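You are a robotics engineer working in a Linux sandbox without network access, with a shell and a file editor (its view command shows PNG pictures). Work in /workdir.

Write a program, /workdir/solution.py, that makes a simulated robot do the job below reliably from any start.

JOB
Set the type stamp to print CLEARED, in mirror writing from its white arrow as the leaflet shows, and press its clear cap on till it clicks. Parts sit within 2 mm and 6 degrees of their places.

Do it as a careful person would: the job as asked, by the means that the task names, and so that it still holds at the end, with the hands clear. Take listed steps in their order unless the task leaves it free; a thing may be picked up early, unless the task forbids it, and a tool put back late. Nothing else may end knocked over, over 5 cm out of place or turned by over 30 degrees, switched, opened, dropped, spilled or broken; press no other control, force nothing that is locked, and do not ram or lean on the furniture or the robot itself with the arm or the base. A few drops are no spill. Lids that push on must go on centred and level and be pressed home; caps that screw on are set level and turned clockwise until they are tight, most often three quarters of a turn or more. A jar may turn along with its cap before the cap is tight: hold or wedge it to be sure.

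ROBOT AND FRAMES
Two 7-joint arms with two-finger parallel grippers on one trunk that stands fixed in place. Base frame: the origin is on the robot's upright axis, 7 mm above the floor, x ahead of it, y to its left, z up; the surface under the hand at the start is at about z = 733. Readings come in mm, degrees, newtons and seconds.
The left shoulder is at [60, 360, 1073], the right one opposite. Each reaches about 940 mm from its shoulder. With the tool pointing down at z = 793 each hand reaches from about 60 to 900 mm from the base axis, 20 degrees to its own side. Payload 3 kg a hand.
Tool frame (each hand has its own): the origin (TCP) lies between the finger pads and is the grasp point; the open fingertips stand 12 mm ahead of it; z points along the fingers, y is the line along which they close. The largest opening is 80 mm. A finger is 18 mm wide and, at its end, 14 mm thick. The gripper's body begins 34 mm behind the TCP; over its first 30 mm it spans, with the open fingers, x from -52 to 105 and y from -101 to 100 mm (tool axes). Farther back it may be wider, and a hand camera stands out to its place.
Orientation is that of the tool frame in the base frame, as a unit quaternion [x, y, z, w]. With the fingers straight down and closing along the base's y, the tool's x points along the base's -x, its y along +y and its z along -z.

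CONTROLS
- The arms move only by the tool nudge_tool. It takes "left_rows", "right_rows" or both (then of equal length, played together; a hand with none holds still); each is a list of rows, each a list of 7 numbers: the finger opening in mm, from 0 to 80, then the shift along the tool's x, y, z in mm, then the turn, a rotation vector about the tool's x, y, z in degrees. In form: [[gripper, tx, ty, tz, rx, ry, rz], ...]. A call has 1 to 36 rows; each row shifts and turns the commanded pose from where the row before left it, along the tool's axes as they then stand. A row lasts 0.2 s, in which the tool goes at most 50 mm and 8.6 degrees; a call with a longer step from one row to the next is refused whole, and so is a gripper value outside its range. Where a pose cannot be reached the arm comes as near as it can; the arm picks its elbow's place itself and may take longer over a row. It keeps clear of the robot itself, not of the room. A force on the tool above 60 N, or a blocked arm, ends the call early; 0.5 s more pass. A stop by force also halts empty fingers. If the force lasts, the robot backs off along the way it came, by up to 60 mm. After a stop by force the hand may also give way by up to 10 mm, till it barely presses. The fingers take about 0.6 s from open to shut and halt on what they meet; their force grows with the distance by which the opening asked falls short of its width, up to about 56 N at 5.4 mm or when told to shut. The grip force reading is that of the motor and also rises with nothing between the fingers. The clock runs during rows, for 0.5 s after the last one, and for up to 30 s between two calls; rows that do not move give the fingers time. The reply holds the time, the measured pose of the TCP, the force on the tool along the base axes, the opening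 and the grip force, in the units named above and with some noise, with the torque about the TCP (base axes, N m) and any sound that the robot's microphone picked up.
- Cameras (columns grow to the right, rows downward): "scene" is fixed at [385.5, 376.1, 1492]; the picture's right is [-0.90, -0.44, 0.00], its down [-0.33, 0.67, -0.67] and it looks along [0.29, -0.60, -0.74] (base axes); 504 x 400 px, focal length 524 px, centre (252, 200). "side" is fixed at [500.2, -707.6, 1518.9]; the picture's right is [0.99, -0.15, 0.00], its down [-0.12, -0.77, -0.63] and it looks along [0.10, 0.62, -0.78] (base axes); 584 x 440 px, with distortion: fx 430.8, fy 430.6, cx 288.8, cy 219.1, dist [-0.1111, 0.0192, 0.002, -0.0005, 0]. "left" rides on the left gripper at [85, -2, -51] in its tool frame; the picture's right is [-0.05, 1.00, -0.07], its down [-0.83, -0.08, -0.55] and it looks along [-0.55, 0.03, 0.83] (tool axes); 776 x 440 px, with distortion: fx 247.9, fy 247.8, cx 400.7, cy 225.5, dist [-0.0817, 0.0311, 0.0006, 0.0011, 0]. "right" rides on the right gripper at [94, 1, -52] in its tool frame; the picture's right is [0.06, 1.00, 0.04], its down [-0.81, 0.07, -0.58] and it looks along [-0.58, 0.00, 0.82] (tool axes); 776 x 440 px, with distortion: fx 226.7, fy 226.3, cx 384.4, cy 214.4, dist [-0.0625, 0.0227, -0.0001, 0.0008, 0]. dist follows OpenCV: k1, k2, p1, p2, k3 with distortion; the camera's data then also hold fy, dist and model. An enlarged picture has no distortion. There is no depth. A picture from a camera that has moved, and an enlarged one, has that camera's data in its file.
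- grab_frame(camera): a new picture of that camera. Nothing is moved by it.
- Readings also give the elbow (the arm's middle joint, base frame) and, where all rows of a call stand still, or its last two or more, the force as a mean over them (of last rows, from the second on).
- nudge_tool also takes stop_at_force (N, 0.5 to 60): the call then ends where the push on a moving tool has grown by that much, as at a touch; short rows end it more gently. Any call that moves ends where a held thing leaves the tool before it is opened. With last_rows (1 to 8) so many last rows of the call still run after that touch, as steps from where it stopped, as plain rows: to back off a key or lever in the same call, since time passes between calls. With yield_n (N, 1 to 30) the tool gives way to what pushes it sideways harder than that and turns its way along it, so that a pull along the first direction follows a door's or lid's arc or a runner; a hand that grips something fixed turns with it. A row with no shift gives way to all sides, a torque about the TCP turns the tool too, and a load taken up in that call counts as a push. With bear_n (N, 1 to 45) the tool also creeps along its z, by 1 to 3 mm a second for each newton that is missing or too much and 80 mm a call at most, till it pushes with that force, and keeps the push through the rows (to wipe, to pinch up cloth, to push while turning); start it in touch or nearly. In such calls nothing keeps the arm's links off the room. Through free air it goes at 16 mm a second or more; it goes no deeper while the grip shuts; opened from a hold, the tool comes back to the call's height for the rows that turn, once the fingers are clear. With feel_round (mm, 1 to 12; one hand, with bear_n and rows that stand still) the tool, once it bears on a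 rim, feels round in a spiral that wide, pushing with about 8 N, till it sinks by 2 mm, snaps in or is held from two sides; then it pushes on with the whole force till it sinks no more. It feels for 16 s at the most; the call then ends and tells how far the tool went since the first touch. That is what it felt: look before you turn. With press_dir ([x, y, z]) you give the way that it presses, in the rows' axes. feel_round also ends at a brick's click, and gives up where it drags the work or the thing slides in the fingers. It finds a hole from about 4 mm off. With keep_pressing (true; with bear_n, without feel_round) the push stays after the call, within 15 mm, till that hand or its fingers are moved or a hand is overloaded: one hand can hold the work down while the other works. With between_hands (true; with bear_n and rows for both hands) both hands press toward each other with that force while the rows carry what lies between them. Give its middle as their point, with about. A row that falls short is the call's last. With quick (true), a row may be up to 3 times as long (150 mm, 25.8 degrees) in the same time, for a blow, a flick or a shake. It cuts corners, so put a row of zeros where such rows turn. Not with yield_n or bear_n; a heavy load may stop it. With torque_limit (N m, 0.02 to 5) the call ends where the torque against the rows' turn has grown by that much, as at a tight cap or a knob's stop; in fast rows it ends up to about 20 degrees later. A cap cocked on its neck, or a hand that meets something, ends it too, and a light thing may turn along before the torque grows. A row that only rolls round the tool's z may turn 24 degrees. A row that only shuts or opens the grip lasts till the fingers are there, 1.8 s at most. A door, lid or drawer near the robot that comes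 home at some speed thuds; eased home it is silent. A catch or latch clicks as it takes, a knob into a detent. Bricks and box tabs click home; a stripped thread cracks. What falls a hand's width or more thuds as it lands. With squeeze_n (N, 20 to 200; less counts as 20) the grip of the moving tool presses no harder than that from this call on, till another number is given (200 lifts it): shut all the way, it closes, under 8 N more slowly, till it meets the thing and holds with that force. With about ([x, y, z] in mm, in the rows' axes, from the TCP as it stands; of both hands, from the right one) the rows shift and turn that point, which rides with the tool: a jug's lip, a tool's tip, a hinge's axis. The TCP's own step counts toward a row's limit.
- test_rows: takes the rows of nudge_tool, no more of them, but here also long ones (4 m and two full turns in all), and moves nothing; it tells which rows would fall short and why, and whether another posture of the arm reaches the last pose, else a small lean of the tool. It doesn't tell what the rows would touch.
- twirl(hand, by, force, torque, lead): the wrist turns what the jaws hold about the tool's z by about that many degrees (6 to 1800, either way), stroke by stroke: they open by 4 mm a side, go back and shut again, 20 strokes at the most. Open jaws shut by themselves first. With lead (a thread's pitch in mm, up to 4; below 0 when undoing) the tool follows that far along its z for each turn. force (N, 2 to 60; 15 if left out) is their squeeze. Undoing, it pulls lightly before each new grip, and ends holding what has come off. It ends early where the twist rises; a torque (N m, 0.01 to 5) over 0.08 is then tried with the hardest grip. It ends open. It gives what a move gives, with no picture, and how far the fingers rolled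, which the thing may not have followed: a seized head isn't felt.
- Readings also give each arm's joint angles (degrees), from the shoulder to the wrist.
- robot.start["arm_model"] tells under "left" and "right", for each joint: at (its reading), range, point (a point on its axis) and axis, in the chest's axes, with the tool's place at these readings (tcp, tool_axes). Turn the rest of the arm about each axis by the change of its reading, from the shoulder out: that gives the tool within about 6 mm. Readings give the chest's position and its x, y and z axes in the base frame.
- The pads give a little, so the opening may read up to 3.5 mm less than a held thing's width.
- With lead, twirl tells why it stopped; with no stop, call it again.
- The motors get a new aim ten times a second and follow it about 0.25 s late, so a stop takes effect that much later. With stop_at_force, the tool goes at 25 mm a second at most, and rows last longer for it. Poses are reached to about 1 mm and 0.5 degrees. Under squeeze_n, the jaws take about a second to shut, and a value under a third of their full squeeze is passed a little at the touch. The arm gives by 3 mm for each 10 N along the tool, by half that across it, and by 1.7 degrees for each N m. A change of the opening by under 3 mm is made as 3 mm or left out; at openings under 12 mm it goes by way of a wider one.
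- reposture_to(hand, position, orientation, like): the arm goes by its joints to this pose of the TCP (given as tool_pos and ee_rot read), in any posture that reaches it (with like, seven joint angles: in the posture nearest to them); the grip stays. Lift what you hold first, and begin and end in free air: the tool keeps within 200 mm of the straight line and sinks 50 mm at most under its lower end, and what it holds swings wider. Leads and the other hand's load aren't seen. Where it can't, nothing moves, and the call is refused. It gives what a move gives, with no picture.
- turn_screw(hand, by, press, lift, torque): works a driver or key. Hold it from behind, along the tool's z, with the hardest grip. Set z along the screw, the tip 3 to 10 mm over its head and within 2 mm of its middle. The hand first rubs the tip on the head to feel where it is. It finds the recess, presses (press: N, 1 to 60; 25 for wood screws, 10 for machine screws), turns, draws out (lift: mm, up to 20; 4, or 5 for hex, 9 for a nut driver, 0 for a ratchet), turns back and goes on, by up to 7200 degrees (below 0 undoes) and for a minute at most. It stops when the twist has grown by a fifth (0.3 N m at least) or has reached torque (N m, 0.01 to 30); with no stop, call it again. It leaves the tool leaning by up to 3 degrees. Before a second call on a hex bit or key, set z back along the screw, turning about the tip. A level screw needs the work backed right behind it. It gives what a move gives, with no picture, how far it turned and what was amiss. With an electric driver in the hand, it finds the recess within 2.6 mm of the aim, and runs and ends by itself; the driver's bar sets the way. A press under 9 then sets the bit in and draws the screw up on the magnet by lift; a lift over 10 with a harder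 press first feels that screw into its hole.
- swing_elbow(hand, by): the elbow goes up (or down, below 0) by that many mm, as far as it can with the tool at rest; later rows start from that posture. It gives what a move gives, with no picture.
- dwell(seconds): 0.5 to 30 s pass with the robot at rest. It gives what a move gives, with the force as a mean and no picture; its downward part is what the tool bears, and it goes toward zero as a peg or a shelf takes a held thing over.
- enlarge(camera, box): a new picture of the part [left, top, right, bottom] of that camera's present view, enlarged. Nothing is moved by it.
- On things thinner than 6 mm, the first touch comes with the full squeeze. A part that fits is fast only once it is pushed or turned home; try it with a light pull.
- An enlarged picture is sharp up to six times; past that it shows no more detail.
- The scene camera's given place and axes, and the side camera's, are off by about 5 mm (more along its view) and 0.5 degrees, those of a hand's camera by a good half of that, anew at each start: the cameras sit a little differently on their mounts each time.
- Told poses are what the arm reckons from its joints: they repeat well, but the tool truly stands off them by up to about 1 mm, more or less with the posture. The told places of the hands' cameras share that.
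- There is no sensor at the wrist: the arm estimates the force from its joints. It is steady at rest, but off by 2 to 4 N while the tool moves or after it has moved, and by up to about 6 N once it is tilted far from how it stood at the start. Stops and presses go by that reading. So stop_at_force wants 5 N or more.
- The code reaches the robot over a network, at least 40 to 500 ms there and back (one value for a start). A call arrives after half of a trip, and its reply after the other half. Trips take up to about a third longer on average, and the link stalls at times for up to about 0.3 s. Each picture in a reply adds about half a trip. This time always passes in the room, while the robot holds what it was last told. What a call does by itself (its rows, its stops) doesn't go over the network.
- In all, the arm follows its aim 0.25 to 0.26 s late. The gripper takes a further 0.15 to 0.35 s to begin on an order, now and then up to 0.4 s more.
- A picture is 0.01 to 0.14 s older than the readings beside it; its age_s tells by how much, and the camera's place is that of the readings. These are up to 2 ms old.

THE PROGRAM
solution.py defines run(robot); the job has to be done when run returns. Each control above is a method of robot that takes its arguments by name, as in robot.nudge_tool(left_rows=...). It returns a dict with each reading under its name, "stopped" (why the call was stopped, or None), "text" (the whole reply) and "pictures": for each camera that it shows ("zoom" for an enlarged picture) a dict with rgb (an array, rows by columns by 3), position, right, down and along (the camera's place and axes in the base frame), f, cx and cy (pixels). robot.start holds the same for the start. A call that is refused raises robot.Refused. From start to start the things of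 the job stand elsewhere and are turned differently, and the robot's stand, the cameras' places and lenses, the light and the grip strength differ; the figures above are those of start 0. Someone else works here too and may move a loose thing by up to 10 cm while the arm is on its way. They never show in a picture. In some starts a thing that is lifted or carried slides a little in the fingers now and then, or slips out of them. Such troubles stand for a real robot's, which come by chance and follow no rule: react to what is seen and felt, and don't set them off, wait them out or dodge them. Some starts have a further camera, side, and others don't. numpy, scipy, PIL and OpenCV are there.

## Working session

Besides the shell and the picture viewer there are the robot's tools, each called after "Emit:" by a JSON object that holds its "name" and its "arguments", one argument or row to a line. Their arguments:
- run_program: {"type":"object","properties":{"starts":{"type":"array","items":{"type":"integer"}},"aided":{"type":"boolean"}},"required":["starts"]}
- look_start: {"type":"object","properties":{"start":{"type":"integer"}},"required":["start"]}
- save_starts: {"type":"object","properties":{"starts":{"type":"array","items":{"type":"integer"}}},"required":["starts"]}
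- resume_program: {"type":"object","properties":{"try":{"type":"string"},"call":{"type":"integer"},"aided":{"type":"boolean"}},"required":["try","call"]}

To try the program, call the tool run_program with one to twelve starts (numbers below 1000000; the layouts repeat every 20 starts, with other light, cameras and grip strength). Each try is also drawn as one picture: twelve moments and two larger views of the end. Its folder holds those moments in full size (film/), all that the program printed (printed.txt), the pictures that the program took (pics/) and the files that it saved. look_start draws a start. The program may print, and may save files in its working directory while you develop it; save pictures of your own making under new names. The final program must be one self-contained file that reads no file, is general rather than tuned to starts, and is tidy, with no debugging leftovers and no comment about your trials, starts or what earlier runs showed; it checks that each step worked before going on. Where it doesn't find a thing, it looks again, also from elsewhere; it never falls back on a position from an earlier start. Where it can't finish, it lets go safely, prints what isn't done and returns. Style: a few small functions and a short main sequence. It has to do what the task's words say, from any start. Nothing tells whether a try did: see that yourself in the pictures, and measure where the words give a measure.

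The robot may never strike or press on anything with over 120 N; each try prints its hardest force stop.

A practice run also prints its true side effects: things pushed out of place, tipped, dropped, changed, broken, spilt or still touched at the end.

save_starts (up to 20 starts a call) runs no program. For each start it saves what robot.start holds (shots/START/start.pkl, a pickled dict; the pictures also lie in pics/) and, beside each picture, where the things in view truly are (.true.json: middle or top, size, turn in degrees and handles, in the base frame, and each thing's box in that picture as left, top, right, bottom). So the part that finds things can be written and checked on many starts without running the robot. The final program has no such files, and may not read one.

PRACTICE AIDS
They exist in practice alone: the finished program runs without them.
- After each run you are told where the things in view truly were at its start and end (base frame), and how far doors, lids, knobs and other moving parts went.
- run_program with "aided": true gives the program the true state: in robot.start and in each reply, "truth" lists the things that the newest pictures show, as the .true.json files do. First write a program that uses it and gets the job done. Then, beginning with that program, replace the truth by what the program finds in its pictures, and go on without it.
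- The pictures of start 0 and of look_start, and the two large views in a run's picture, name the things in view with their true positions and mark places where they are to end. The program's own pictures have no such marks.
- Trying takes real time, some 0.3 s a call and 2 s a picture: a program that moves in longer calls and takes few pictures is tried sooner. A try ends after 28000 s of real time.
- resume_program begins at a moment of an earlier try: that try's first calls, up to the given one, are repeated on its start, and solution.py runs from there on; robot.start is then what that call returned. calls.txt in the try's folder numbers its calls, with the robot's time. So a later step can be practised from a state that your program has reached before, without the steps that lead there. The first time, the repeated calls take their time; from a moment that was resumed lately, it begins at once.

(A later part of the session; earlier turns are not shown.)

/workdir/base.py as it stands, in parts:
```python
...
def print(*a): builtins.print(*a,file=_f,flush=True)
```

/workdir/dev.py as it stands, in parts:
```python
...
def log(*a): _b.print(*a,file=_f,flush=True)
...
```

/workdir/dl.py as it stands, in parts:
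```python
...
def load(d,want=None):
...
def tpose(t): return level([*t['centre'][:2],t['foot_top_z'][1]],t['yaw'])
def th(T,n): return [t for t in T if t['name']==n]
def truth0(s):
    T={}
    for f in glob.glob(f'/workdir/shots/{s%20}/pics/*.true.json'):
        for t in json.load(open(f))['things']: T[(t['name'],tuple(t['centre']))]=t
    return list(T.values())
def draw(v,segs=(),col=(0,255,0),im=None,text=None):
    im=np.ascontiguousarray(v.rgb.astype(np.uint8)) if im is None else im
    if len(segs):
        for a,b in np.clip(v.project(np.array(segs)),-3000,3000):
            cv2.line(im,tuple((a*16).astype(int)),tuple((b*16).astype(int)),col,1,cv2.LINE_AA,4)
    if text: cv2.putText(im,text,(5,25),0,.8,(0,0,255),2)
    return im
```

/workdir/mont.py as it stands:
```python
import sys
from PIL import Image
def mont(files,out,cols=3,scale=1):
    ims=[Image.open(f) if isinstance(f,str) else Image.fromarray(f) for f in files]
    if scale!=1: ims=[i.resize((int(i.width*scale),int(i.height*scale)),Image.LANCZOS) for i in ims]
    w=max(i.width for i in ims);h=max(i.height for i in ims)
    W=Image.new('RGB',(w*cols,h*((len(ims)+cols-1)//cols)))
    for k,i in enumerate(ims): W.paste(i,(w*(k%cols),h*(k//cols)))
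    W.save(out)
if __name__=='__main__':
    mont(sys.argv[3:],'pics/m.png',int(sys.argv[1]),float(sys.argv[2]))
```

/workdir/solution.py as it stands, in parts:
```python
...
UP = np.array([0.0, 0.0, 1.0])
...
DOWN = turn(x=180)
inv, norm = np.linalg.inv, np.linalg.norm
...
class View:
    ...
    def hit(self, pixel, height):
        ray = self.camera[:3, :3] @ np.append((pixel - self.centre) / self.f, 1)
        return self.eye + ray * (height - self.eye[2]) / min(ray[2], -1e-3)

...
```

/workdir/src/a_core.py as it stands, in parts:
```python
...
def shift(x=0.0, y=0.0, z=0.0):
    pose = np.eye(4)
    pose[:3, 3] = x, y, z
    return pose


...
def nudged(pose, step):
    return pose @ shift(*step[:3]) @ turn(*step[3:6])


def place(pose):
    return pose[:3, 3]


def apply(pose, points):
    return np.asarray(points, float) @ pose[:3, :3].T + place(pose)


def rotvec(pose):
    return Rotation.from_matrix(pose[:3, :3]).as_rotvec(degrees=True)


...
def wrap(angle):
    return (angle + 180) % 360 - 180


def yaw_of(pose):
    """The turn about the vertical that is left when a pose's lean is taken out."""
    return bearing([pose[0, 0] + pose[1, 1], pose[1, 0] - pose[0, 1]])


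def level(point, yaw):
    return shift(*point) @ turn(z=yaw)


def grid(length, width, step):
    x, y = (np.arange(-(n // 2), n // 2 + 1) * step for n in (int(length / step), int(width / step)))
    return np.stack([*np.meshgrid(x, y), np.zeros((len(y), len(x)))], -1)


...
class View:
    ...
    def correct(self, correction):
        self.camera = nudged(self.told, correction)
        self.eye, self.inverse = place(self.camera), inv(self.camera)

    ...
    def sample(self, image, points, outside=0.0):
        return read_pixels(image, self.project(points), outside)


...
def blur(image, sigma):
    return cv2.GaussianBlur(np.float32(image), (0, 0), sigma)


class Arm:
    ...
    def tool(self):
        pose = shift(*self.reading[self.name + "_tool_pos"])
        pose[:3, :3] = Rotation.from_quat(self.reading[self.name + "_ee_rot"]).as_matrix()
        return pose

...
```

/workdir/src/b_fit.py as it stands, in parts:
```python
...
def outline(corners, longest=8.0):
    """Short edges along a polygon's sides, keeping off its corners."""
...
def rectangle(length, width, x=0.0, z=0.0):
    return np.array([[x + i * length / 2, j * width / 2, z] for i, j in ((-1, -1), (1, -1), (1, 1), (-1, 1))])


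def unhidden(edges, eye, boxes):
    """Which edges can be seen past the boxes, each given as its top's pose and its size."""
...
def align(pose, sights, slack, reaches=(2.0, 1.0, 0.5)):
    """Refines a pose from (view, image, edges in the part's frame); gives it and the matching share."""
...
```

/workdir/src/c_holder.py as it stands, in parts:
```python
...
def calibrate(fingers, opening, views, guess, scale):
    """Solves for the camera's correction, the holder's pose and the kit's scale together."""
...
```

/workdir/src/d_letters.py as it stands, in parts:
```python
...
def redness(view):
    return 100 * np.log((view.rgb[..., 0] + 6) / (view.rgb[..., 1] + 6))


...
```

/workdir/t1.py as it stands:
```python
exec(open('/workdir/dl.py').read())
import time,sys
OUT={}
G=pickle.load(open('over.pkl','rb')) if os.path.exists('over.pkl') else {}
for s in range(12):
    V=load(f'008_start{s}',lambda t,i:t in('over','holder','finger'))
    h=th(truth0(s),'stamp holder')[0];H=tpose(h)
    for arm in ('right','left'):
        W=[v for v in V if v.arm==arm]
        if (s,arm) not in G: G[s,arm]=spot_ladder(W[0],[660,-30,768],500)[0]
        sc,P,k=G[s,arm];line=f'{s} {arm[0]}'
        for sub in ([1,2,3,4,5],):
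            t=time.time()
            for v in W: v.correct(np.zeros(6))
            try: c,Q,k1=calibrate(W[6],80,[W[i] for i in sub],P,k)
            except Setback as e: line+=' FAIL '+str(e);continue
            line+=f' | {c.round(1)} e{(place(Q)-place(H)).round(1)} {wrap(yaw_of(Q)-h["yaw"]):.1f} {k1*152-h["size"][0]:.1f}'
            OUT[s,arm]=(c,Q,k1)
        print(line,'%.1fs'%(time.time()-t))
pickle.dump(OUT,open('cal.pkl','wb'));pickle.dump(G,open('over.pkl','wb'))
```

View /workdir/pics/m.png

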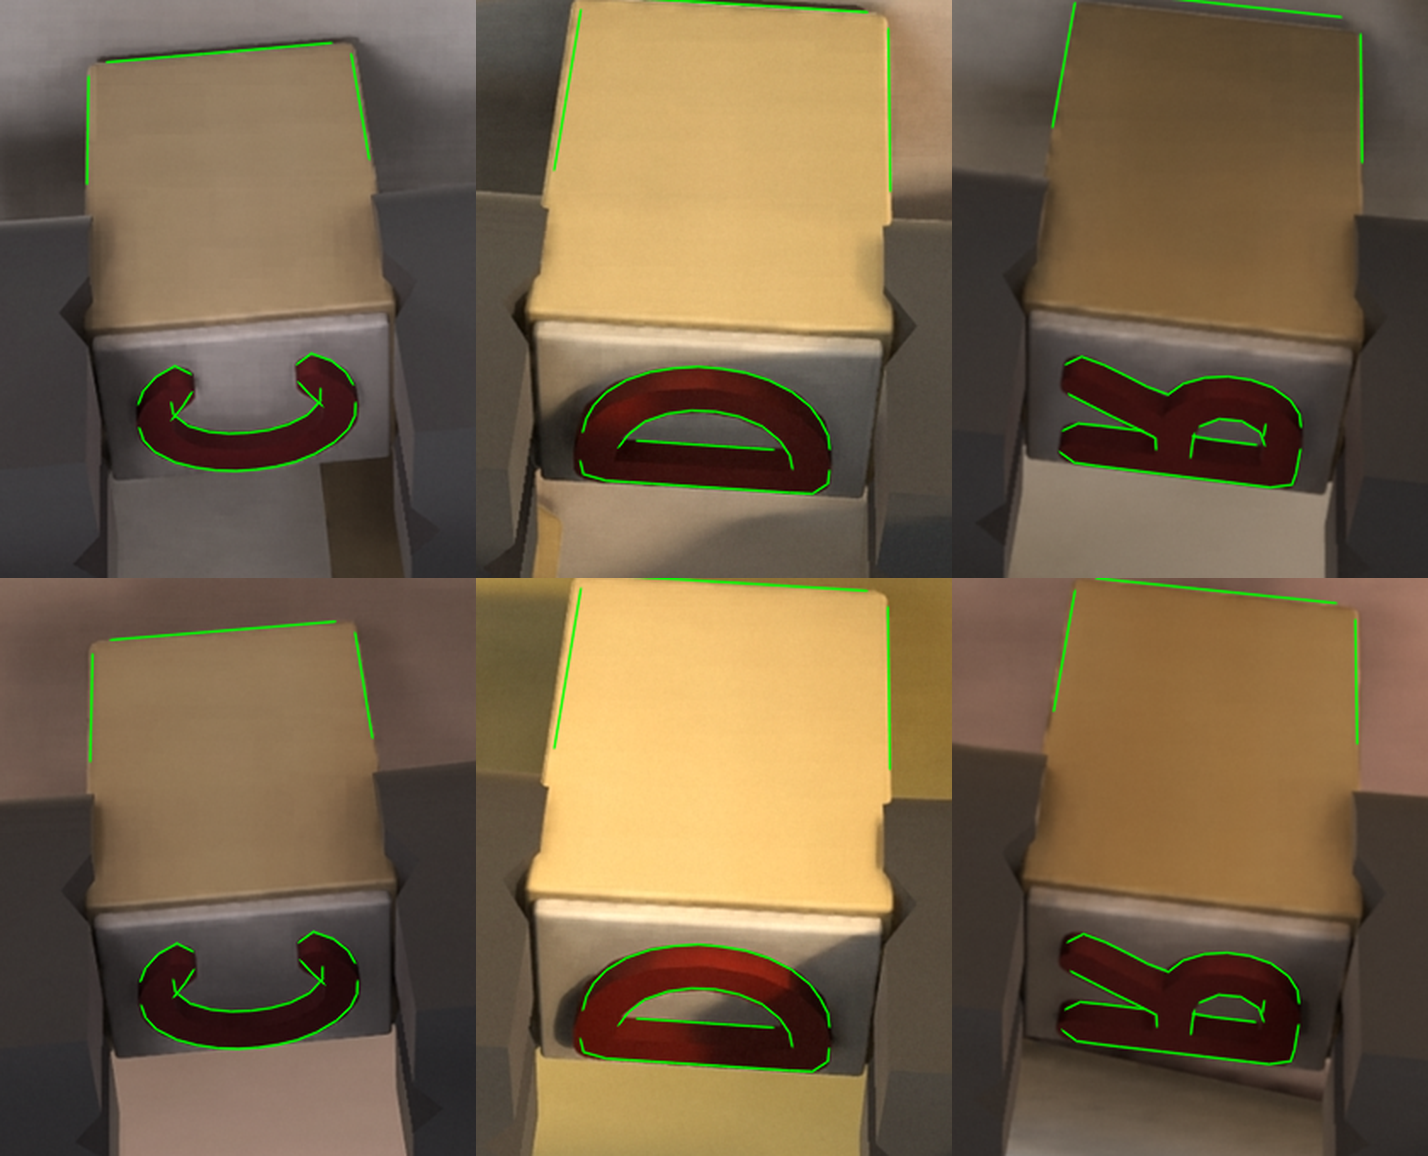

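```bash
cd /workdir
python3 -c "
exec(open('dl.py').read())
ims=[]
for s in (1,2,3,4,5,6,8,9):
    for v in load(f'008_start{s}',lambda tag,n:tag=='over'): ims.append(draw(v,text=f'{s}{v.arm[0]}'))
mont(ims,'pics/m.png',4,.55)
"
```

```text
(no output)
```

View /workdir/pics/m.png

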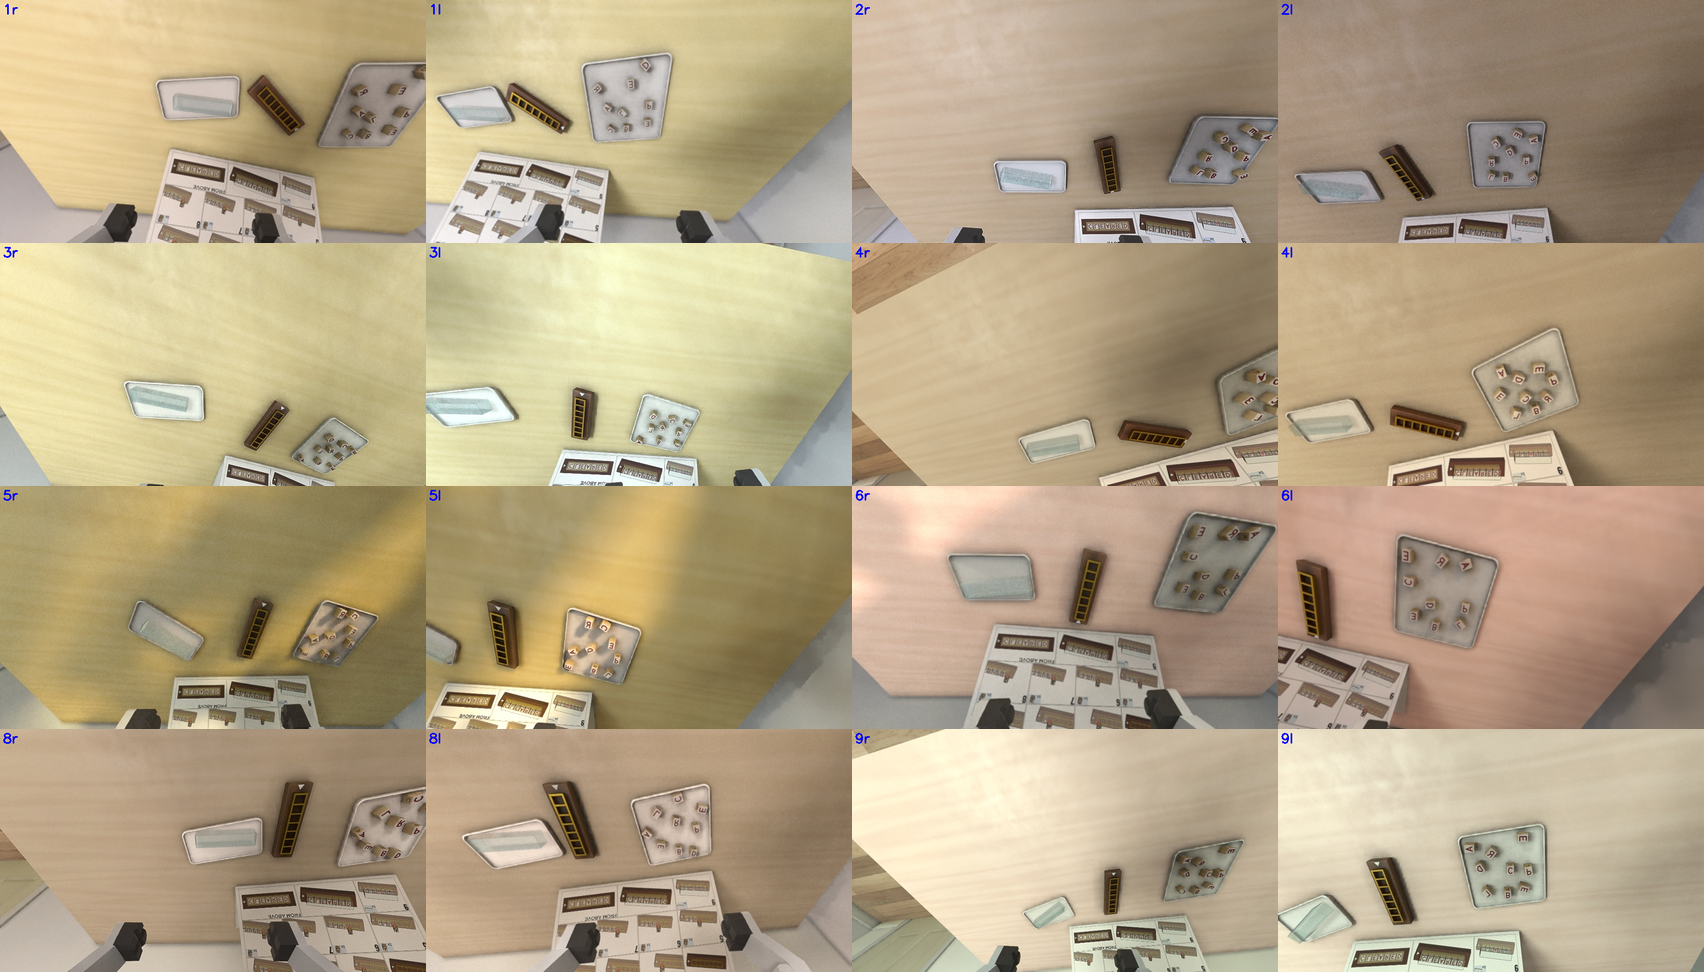

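```bash
cd /workdir && cat > src/e_cap.py <<'EOF'


# ---------------------------------------------------------------- the leaflet and the cap

LEAFLET_WIDTH, LEAFLET_LEAN = 420, 0.5
CAP = np.array([127.0, 29.0, 28.4])


def spot_leaflet(view, near):
    """The middle of the leaflet's foot, a long pale edge beyond a point of the table; x points behind it."""
    paleness, hits = np.log((view.rgb[..., 2] + 6) / (view.rgb[..., 0] + 6)), []
    for yaw in np.arange(-35, 35, 0.7):
        points = apply(level(near, yaw) @ shift(130), grid(260, 1200, 2.0))
        plan = cv2.blur(view.sample(paleness, points, outside=9.0), (3, 5))
        rising = (plan[:, 5:] - plan[:, :-5] > 0.03) & (plan[:, 5:] < 0.5)
        cover = cv2.blur(np.float32(rising), (3, LEAFLET_WIDTH // 2), borderType=cv2.BORDER_CONSTANT)
        scores = cover - 0.002 * np.arange(cover.shape[1])
        row, column = np.unravel_index(scores.argmax(), scores.shape)
        hits.append((scores.max(), cover[row, column], level(points[row, column + 2], yaw)))
    _, cover, foot = max(hits, key=lambda hit: hit[0])
    return foot, cover
EOF
cat > t6.py <<'EOF'
exec(open('/workdir/dl.py').read())
C=pickle.load(open('cal.pkl','rb'));ims=[]
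for s in range(12):
    line=str(s)
    for v in load(f'008_start{s}',lambda t,i:t=='over'):
        c,P,k=C[s,v.arm];v.correct(c)
        f,cov=spot_leaflet(v,place(P)-UP*29*k)
        t=(th(v.truth,'type stamp leaflet')+th(truth0(s),'type stamp leaflet')+[None])[0]
        if t: T=level([*t['centre'][:2],f[2,3]],t['yaw']+90)@shift(-96);line+=f' | {cov:.2f} {place(inv(T)@f).round()[:2]} {wrap(yaw_of(f)-yaw_of(T)):.1f}'
        else: line+=f' | {cov:.2f} abs {place(f).round()} {yaw_of(f):.0f}'
    print(line)
for s in (3,5,6,9):
    V=load(f'008_start{s}',lambda t,i:t in('cap','capA'))
    for v in (V[0],V[3]):
        t=blur(np.log((v.rgb[...,1]+6)/(v.rgb[...,0]+6)),1);a,b=np.percentile(t,[30,99.7])
        ims+=[draw(v),np.uint8(np.clip((t-a)/(b-a),0,1)*255)]
mont(ims,'pics/m.png',4,.55)
EOF
python3 t6.py
```

```text
0 | 1.00 [ -4. -12.] 0.4 | 0.57 [-108.  132.] 36.8
1 | 1.00 [-4.  4.] -0.1 | 1.00 [-2. -6.] -0.1
2 | 1.00 [-1.  8.] -0.1 | 1.00 [-1.  4.] -0.8
3 | 1.00 [4. 3.] -1.0 | 1.00 [-5. -4.] 0.4
4 | 1.00 abs [826. 146. 741.] 22 | 1.00 [ 0. -4.] -0.3
5 | 1.00 [-2. -5.] 0.3 | 1.00 [ -1. -13.] -0.4
6 | 1.00 [-2. -1.] -0.1 | 0.78 [4. 1.] 1.3
7 | 1.00 abs [825.  44. 739.] 21 | 1.00 [ -2. -14.] -0.7
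8 | 1.00 [5. 4.] -1.5 | 1.00 [ 1. -4.] -0.8
9 | 1.00 [ 1. 11.] -0.9 | 1.00 [ 4. -0.] 0.5
10 | 1.00 [-2.  1.] 0.1 | 1.00 [ -4. -11.] 0.1
11 | 1.00 [-2. -5.] 0.2 | 1.00 [-2. -7.] -0.5
```

View /workdir/pics/m.png

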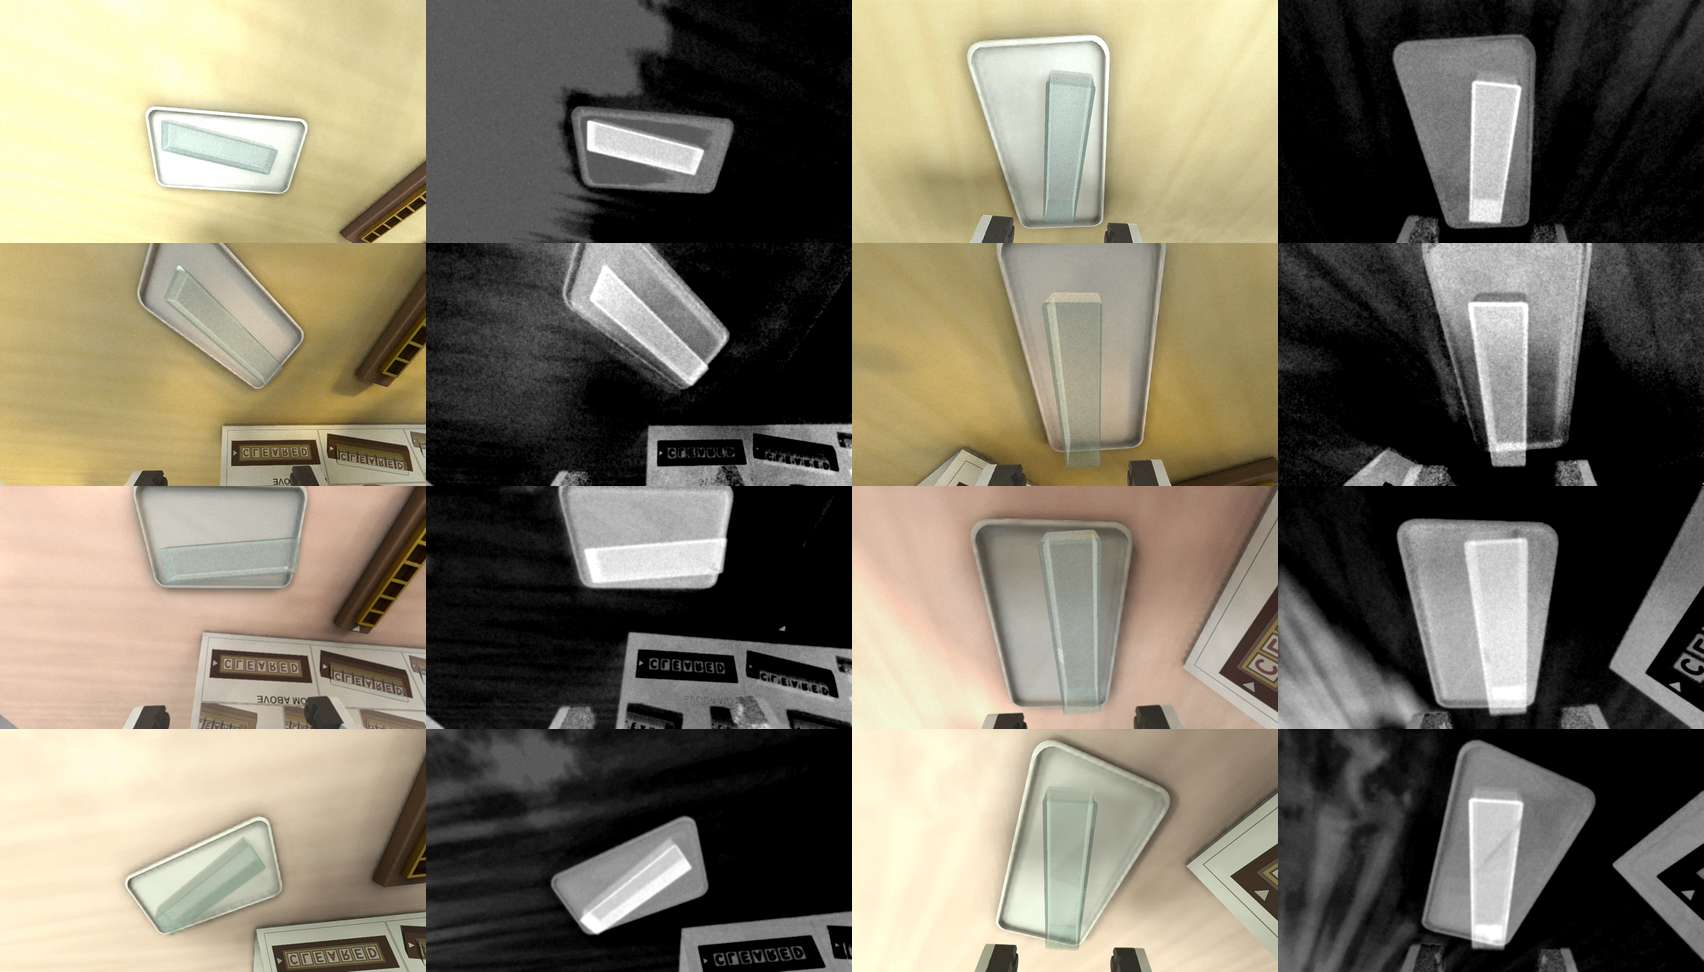

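```bash
cd /workdir && cat >> src/e_cap.py <<'EOF'


def tint(view):
    return -4 * redness(view)


def spot_cap(view, centre, span, scale):
    """The likeliest place of the cap's tinted top round a point, as (score, pose)."""
    x, y = np.round(CAP[:2] * scale / 3).astype(int)
    hits, image = [], blur(tint(view), 0.7)
    for yaw in range(0, 180, 2):
        points = apply(level(centre, yaw), grid(span + 140, span + 40, 1.5))
        plan = blur(view.sample(image, points, outside=np.nan), 0.8)
        sides = []
        for axis, offset, strip in ((0, y, (2 * x, 1)), (1, x, (1, 2 * y))):
            slope = np.nan_to_num(np.gradient(plan, axis=axis))
            for sign in (1, -1):
                inward = cv2.dilate(np.clip(sign * slope / 4, -1, 1), np.ones((3, 3)))
                sides.append(np.roll(cv2.blur(inward, strip), sign * offset, axis))
        scores = (np.min(sides, 0) + sides[0] + sides[1]) / 3
        hits.append((scores.max(), level(points[np.unravel_index(scores.argmax(), scores.shape)], yaw)))
    return max(hits, key=lambda hit: hit[0])


def cap_sights(view, pose, scale, hiding=()):
    edges = outline(rectangle(*CAP[:2])[::-1], 6.0) * scale
    return [(view, tint(view), edges[unhidden(apply(pose, edges), view.eye, hiding)])]
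EOF
cat > t7.py <<'EOF'
exec(open('/workdir/dl.py').read())
import time
C=pickle.load(open('cal.pkl','rb'));ims=[]
def w90(a): return (a+90)%180-90
for s in range(12):
    c,P,k=C[s,'right'];top=P[2,3]-29*k+4+28.4*k;line=str(s)
    V=[v for v in load(f'008_start{s}',lambda t,i:t in('over','cap','capA','capgrip','caplift')) if v.arm=='right']
    for v in V: v.correct(c)
    t=th(truth0(s),'stamp cap')[0];T=tpose(t);t0=time.time()
    sc,p=spot_cap(V[0],[*place(P)[:2]+[0,-120],top],520,k);t0=time.time()-t0
    line+=f' {t0:.1f}s {sc:.2f} {place(inv(T)@p)[:2].round()} {w90(yaw_of(p)-t["yaw"]):.0f}'
    line+=' false %.2f'%spot_cap(V[0],[*place(P)[:2]+[0,170],top],300,k)[0]
    sc,p=spot_cap(V[1],place(p),100,k);line+=f' | {sc:.2f} {place(inv(T)@p)[:2].round()}'
    W=V[1:4];E=outline(rectangle(*CAP[:2])[::-1],6.0)*k;I=[tint(v) for v in W]
    n,sh=fit(lambda n:[(v,i,apply(nudged(p,n),E*[1+n[6]/127,1+n[7]/29,1])) for v,i in zip(W,I)],[3,3,3,1,1,3,2,2],(3,1.5,.7))
    q=nudged(p,n);line+=f' | {sh:.2f} {place(inv(T)@q)[:2].round(1)} {w90(yaw_of(q)-t["yaw"]):.1f} dz,tilt {n[2:5].round(1)} dims {n[6:].round(2)}'
    print(line)
    if s in(1,5,6,9):
        for v in V[4:7]:
            qq=q if v.tag!='caplift' else v.tool@inv(V[5].tool)@q
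            r,sh=align(qq,cap_sights(v,qq,k,[(v.tool@DOWN@shift(0,sd*(v.opening/2+7),34),(19,17,46)) for sd in(-1,1)]),[2,2,2,1,2,2],(3,1.5,.7))
            ims.append(draw(v,apply(r,E),text=f'{sh:.2f} {place(inv(qq)@r).round(1)} {rotvec(inv(qq)@r).round(1)}'))
mont(ims,'pics/m.png',3,.7)
EOF
python3 t7.py
```

```text
0 0.7s 0.98 [ 92. 157.] -22 false 0.69 | 0.71 [ 77. 120.] | 0.46 [ 79.5 124.2] -24.1 dz,tilt [-2.9 -0.8  0. ] dims [0.56 2.19]
1 0.7s 1.00 [   6. -171.] -3 false 0.76 | 1.00 [   7. -174.] | 0.42 [   6.4 -179.1] -6.4 dz,tilt [-2.7  0.4  0.2] dims [1.42 2.01]
2 0.6s 0.98 [-245.  107.] 13 false 0.79 | 0.69 [-210.   68.] | 0.50 [-211.8   68.5] 14.8 dz,tilt [-1.3 -0.4 -0.7] dims [-0.41  2.53]
3 0.6s 0.99 [ 271. -193.] -9 false 0.78 | 0.12 [234. -66.] | 0.22 [236.8 -67.4] -50.0 dz,tilt [-3.5  0.2 -0.7] dims [-0.53  0.9 ]
4 0.7s 0.93 [ 358. -146.] -6 false 0.93 | 0.14 [287. -33.] | 0.21 [287.2 -33. ] -29.5 dz,tilt [ 1.2 -0.2 -0.1] dims [-0.08  0.73]
5 0.6s 0.93 [-144. -159.] -66 false 0.76 | 0.42 [-134.  -85.] | 0.16 [-136.2  -87.7] -55.3 dz,tilt [-4.1 -0.   0.4] dims [1.17 0.32]
6 0.6s 0.99 [0. 2.] -1 false 0.83 | 1.00 [0. 0.] | 0.79 [-0.   0.6] 0.2 dz,tilt [0.7 0.5 0.3] dims [-0.99 -0.03]
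7 0.7s 0.98 [  58. -205.] -5 false 0.72 | 0.95 [  63. -204.] | 0.65 [  62.5 -198.5] -5.4 dz,tilt [4.2 0.8 0.7] dims [-3.69 -1.14]
8 0.7s 0.88 [-142.  182.] 5 false 0.77 | 0.97 [-126.  187.] | 0.20 [-126.   187.9] -5.8 dz,tilt [-0.6  0.7  0.1] dims [1.11 0.76]
9 0.7s 0.85 [-45. 163.] -30 false 0.76 | 0.94 [-69. 174.] | 0.17 [-68.7 173.8] -39.9 dz,tilt [0.1 0.3 0.1] dims [-0.98  0.77]
10 0.7s 0.99 [130.  86.] -36 false 0.78 | 0.51 [ 16. 116.] | 0.17 [ 15.8 114.2] -39.8 dz,tilt [ 3.  -0.3 -0.1] dims [-1.01  0.75]
11 0.7s 1.00 [-2.  0.] -1 false 0.73 | 1.00 [-2.  0.] | 0.98 [-0.5 -0.3] 0.2 dz,tilt [-0.9 -0.8  0.3] dims [-0.25 -0.17]
```

View /workdir/pics/m.png

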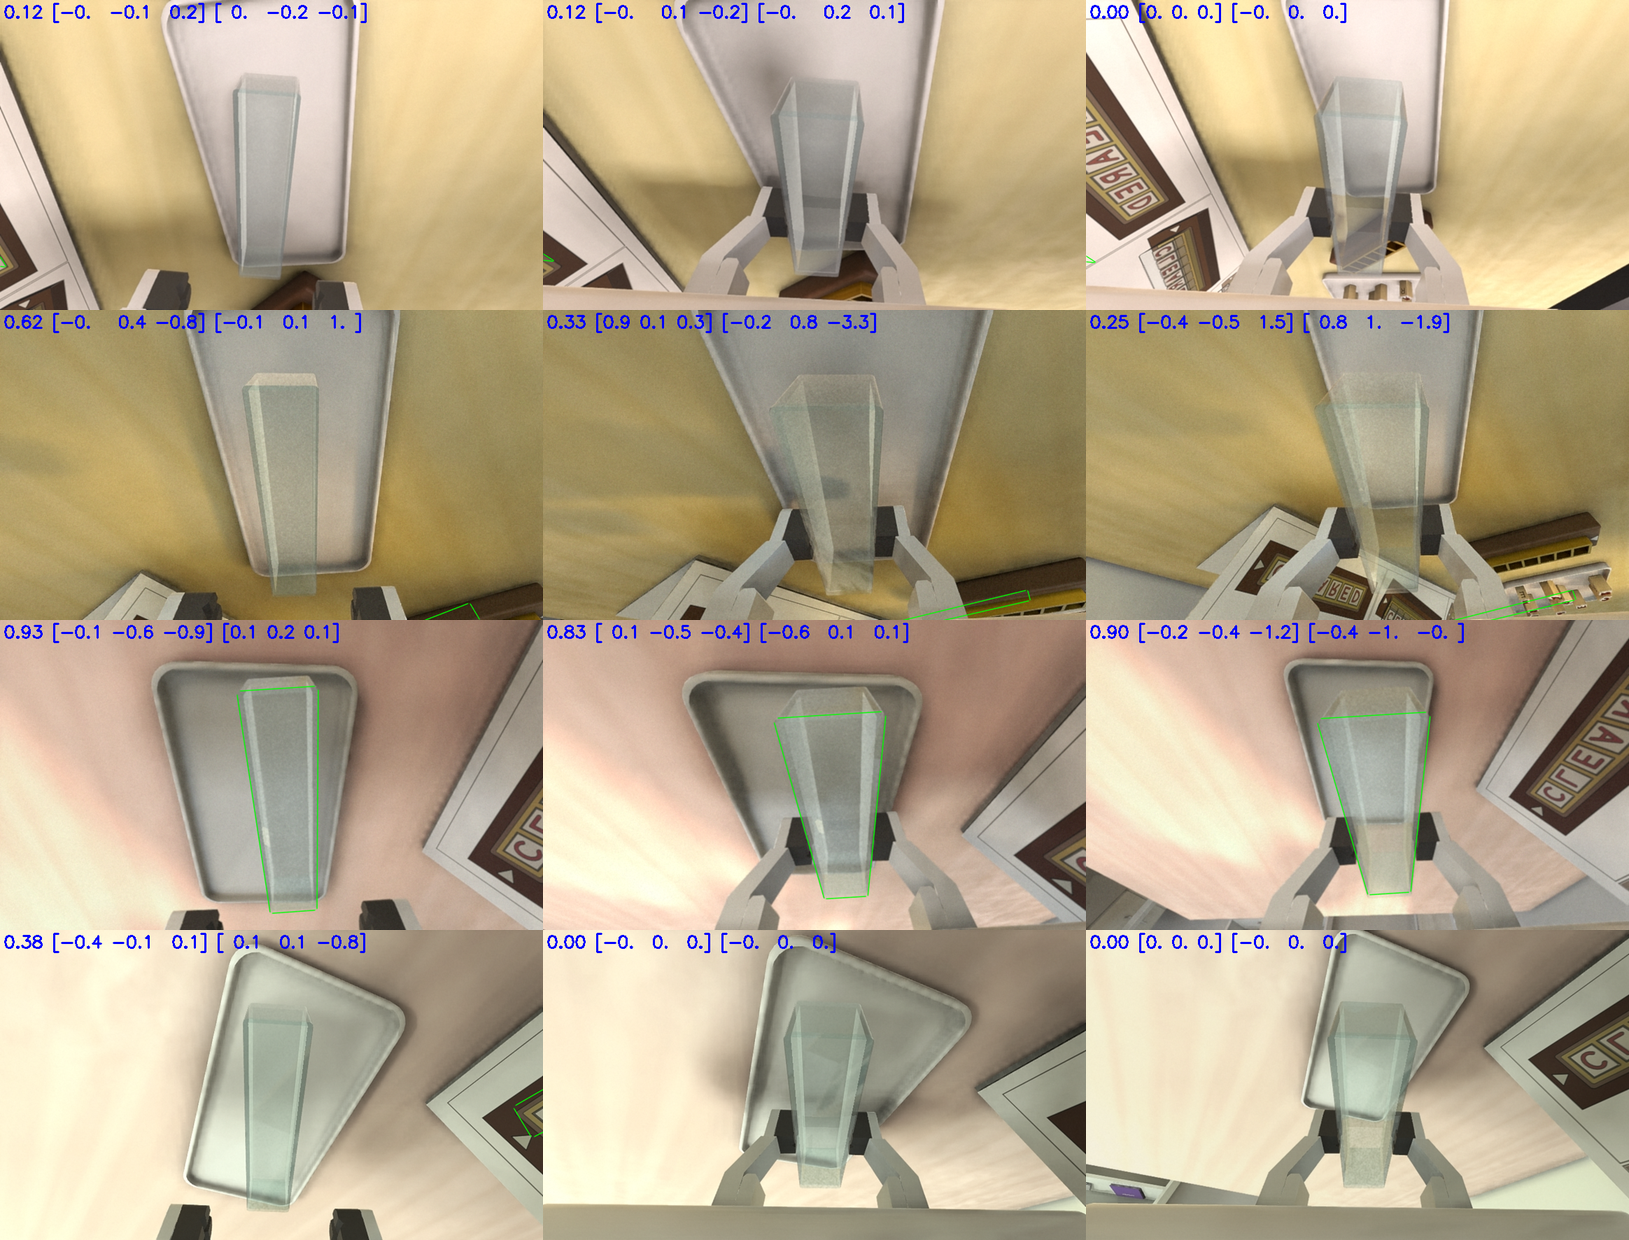

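```bash
cd /workdir && python3 - <<'EOF'
s=open('src/e_cap.py').read()
i=s.index('def spot_cap');j=s.index('def cap_sights')
s=s[:i]+'''def spot_cap(view, centre, span, scale, leaflet):
    """The likeliest place of the cap's smooth, tinted top round a point, as (score, pose)."""
    x, y = np.round(CAP[:2] * scale / 3).astype(int)
    hits, image = [], blur(tint(view), 0.7)
    for yaw in range(0, 180, 2):
        points = apply(level(centre, yaw), grid(span + 140, span + 40, 1.5))
        plan = blur(view.sample(image, points, outside=np.nan), 0.8)
        slopes = np.clip(np.nan_to_num(np.gradient(plan)) / 4, -1, 1)
        sides = [np.roll(cv2.dilate(cv2.blur(sign * slopes[axis], strip), np.ones((3, 3))), sign * offset, axis)
                 for axis, offset, strip in ((0, y, (2 * x, 1)), (1, x, (1, 2 * y))) for sign in (1, -1)]
        rough = cv2.blur(abs(slopes).max(0), (2 * x - 8, 2 * y - 8))
        scores = ((np.min(sides, 0) + sides[0] + sides[1]) / 3 - rough / 2) * (apply(inv(leaflet), points)[..., 0] < -25)
        hits.append((scores.max(), level(points[np.unravel_index(scores.argmax(), scores.shape)], yaw)))
    return max(hits, key=lambda hit: hit[0])


'''+s[j:]
open('src/e_cap.py','w').write(s)
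s=open('t7.py').read()
s=s.replace("    t=th(truth0","    LF=spot_leaflet(V[0],place(P)-UP*29*k)[0]\n    t=th(truth0").replace(",520,k)",",520,k,LF)").replace(",300,k)",",300,k,LF)").replace(",100,k)",",100,k,LF)")
open('t7.py','w').write(s)
EOF
python3 t7.py
```

```text
0 0.8s 0.83 [-1. -1.] 0 false 0.50 | 0.90 [ 2. -3.] | 0.97 [ 0.1 -0.8] 0.3 dz,tilt [-0.5 -1.3 -0.3] dims [-0.73 -0.42]
1 0.8s 0.83 [-1.  4.] 1 false 0.42 | 0.91 [3. 2.] | 0.82 [-0.1  0.6] 0.2 dz,tilt [ 0.3 -0.5  0.1] dims [-1.11 -0.45]
2 0.8s 0.61 [-2.  6.] -1 false 0.45 | 0.88 [-2. -2.] | 0.99 [0.1 0.3] 0.4 dz,tilt [-0.4 -0.3 -0.3] dims [-0.42 -0.14]
3 0.8s 0.67 [-1. -0.] -1 false 0.47 | 0.92 [2. 1.] | 0.81 [-0.3 -1. ] -0.1 dz,tilt [-2.1 -0.9  0.4] dims [0.52 0.12]
4 0.8s 0.49 [1. 1.] 0 false 0.39 | 0.86 [ 3. -1.] | 0.91 [ 0.5 -1. ] 0.1 dz,tilt [-3.7 -0.  -0.2] dims [2.02 0.48]
5 0.8s 0.50 [-3. -3.] 0 false 0.27 | 0.88 [-0. -3.] | 0.88 [-0.1 -0.3] -0.2 dz,tilt [-1.  -0.3 -0.3] dims [-0.18 -0.04]
6 0.8s 0.86 [1. 1.] 1 false 0.40 | 0.91 [-0.  1.] | 0.79 [-0.   0.6] 0.2 dz,tilt [0.7 0.5 0.3] dims [-0.99 -0.03]
7 0.9s 0.53 [2. 1.] -1 false 0.38 | 0.90 [-1.  1.] | 0.90 [ 0.1 -0.5] -0.5 dz,tilt [-2.2 -1.  -0.2] dims [0.87 0.2 ]
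8 0.9s 0.65 [1. 0.] 1 false 0.46 | 0.91 [ 2. -1.] | 0.83 [1.5 0.8] 0.5 dz,tilt [-1.3 -0.4 -0.3] dims [ 0.09 -0.18]
9 0.9s 0.52 [-4. -4.] 0 false 0.50 | 0.85 [-1. -1.] | 0.88 [ 0.1 -0.2] -0.4 dz,tilt [-2.1 -2.5 -0. ] dims [ 0.6  -0.04]
10 0.9s 0.59 [-1.  0.] 0 false 0.56 | 0.90 [-1. -1.] | 0.90 [0.1 0.2] 0.1 dz,tilt [-0.1 -1.2 -0.2] dims [-0.67 -0.35]
11 0.9s 0.90 [1. 2.] -1 false 0.38 | 0.92 [1. 2.] | 0.98 [-0.5 -0.3] 0.2 dz,tilt [-0.9 -0.8  0.3] dims [-0.24 -0.17]
```

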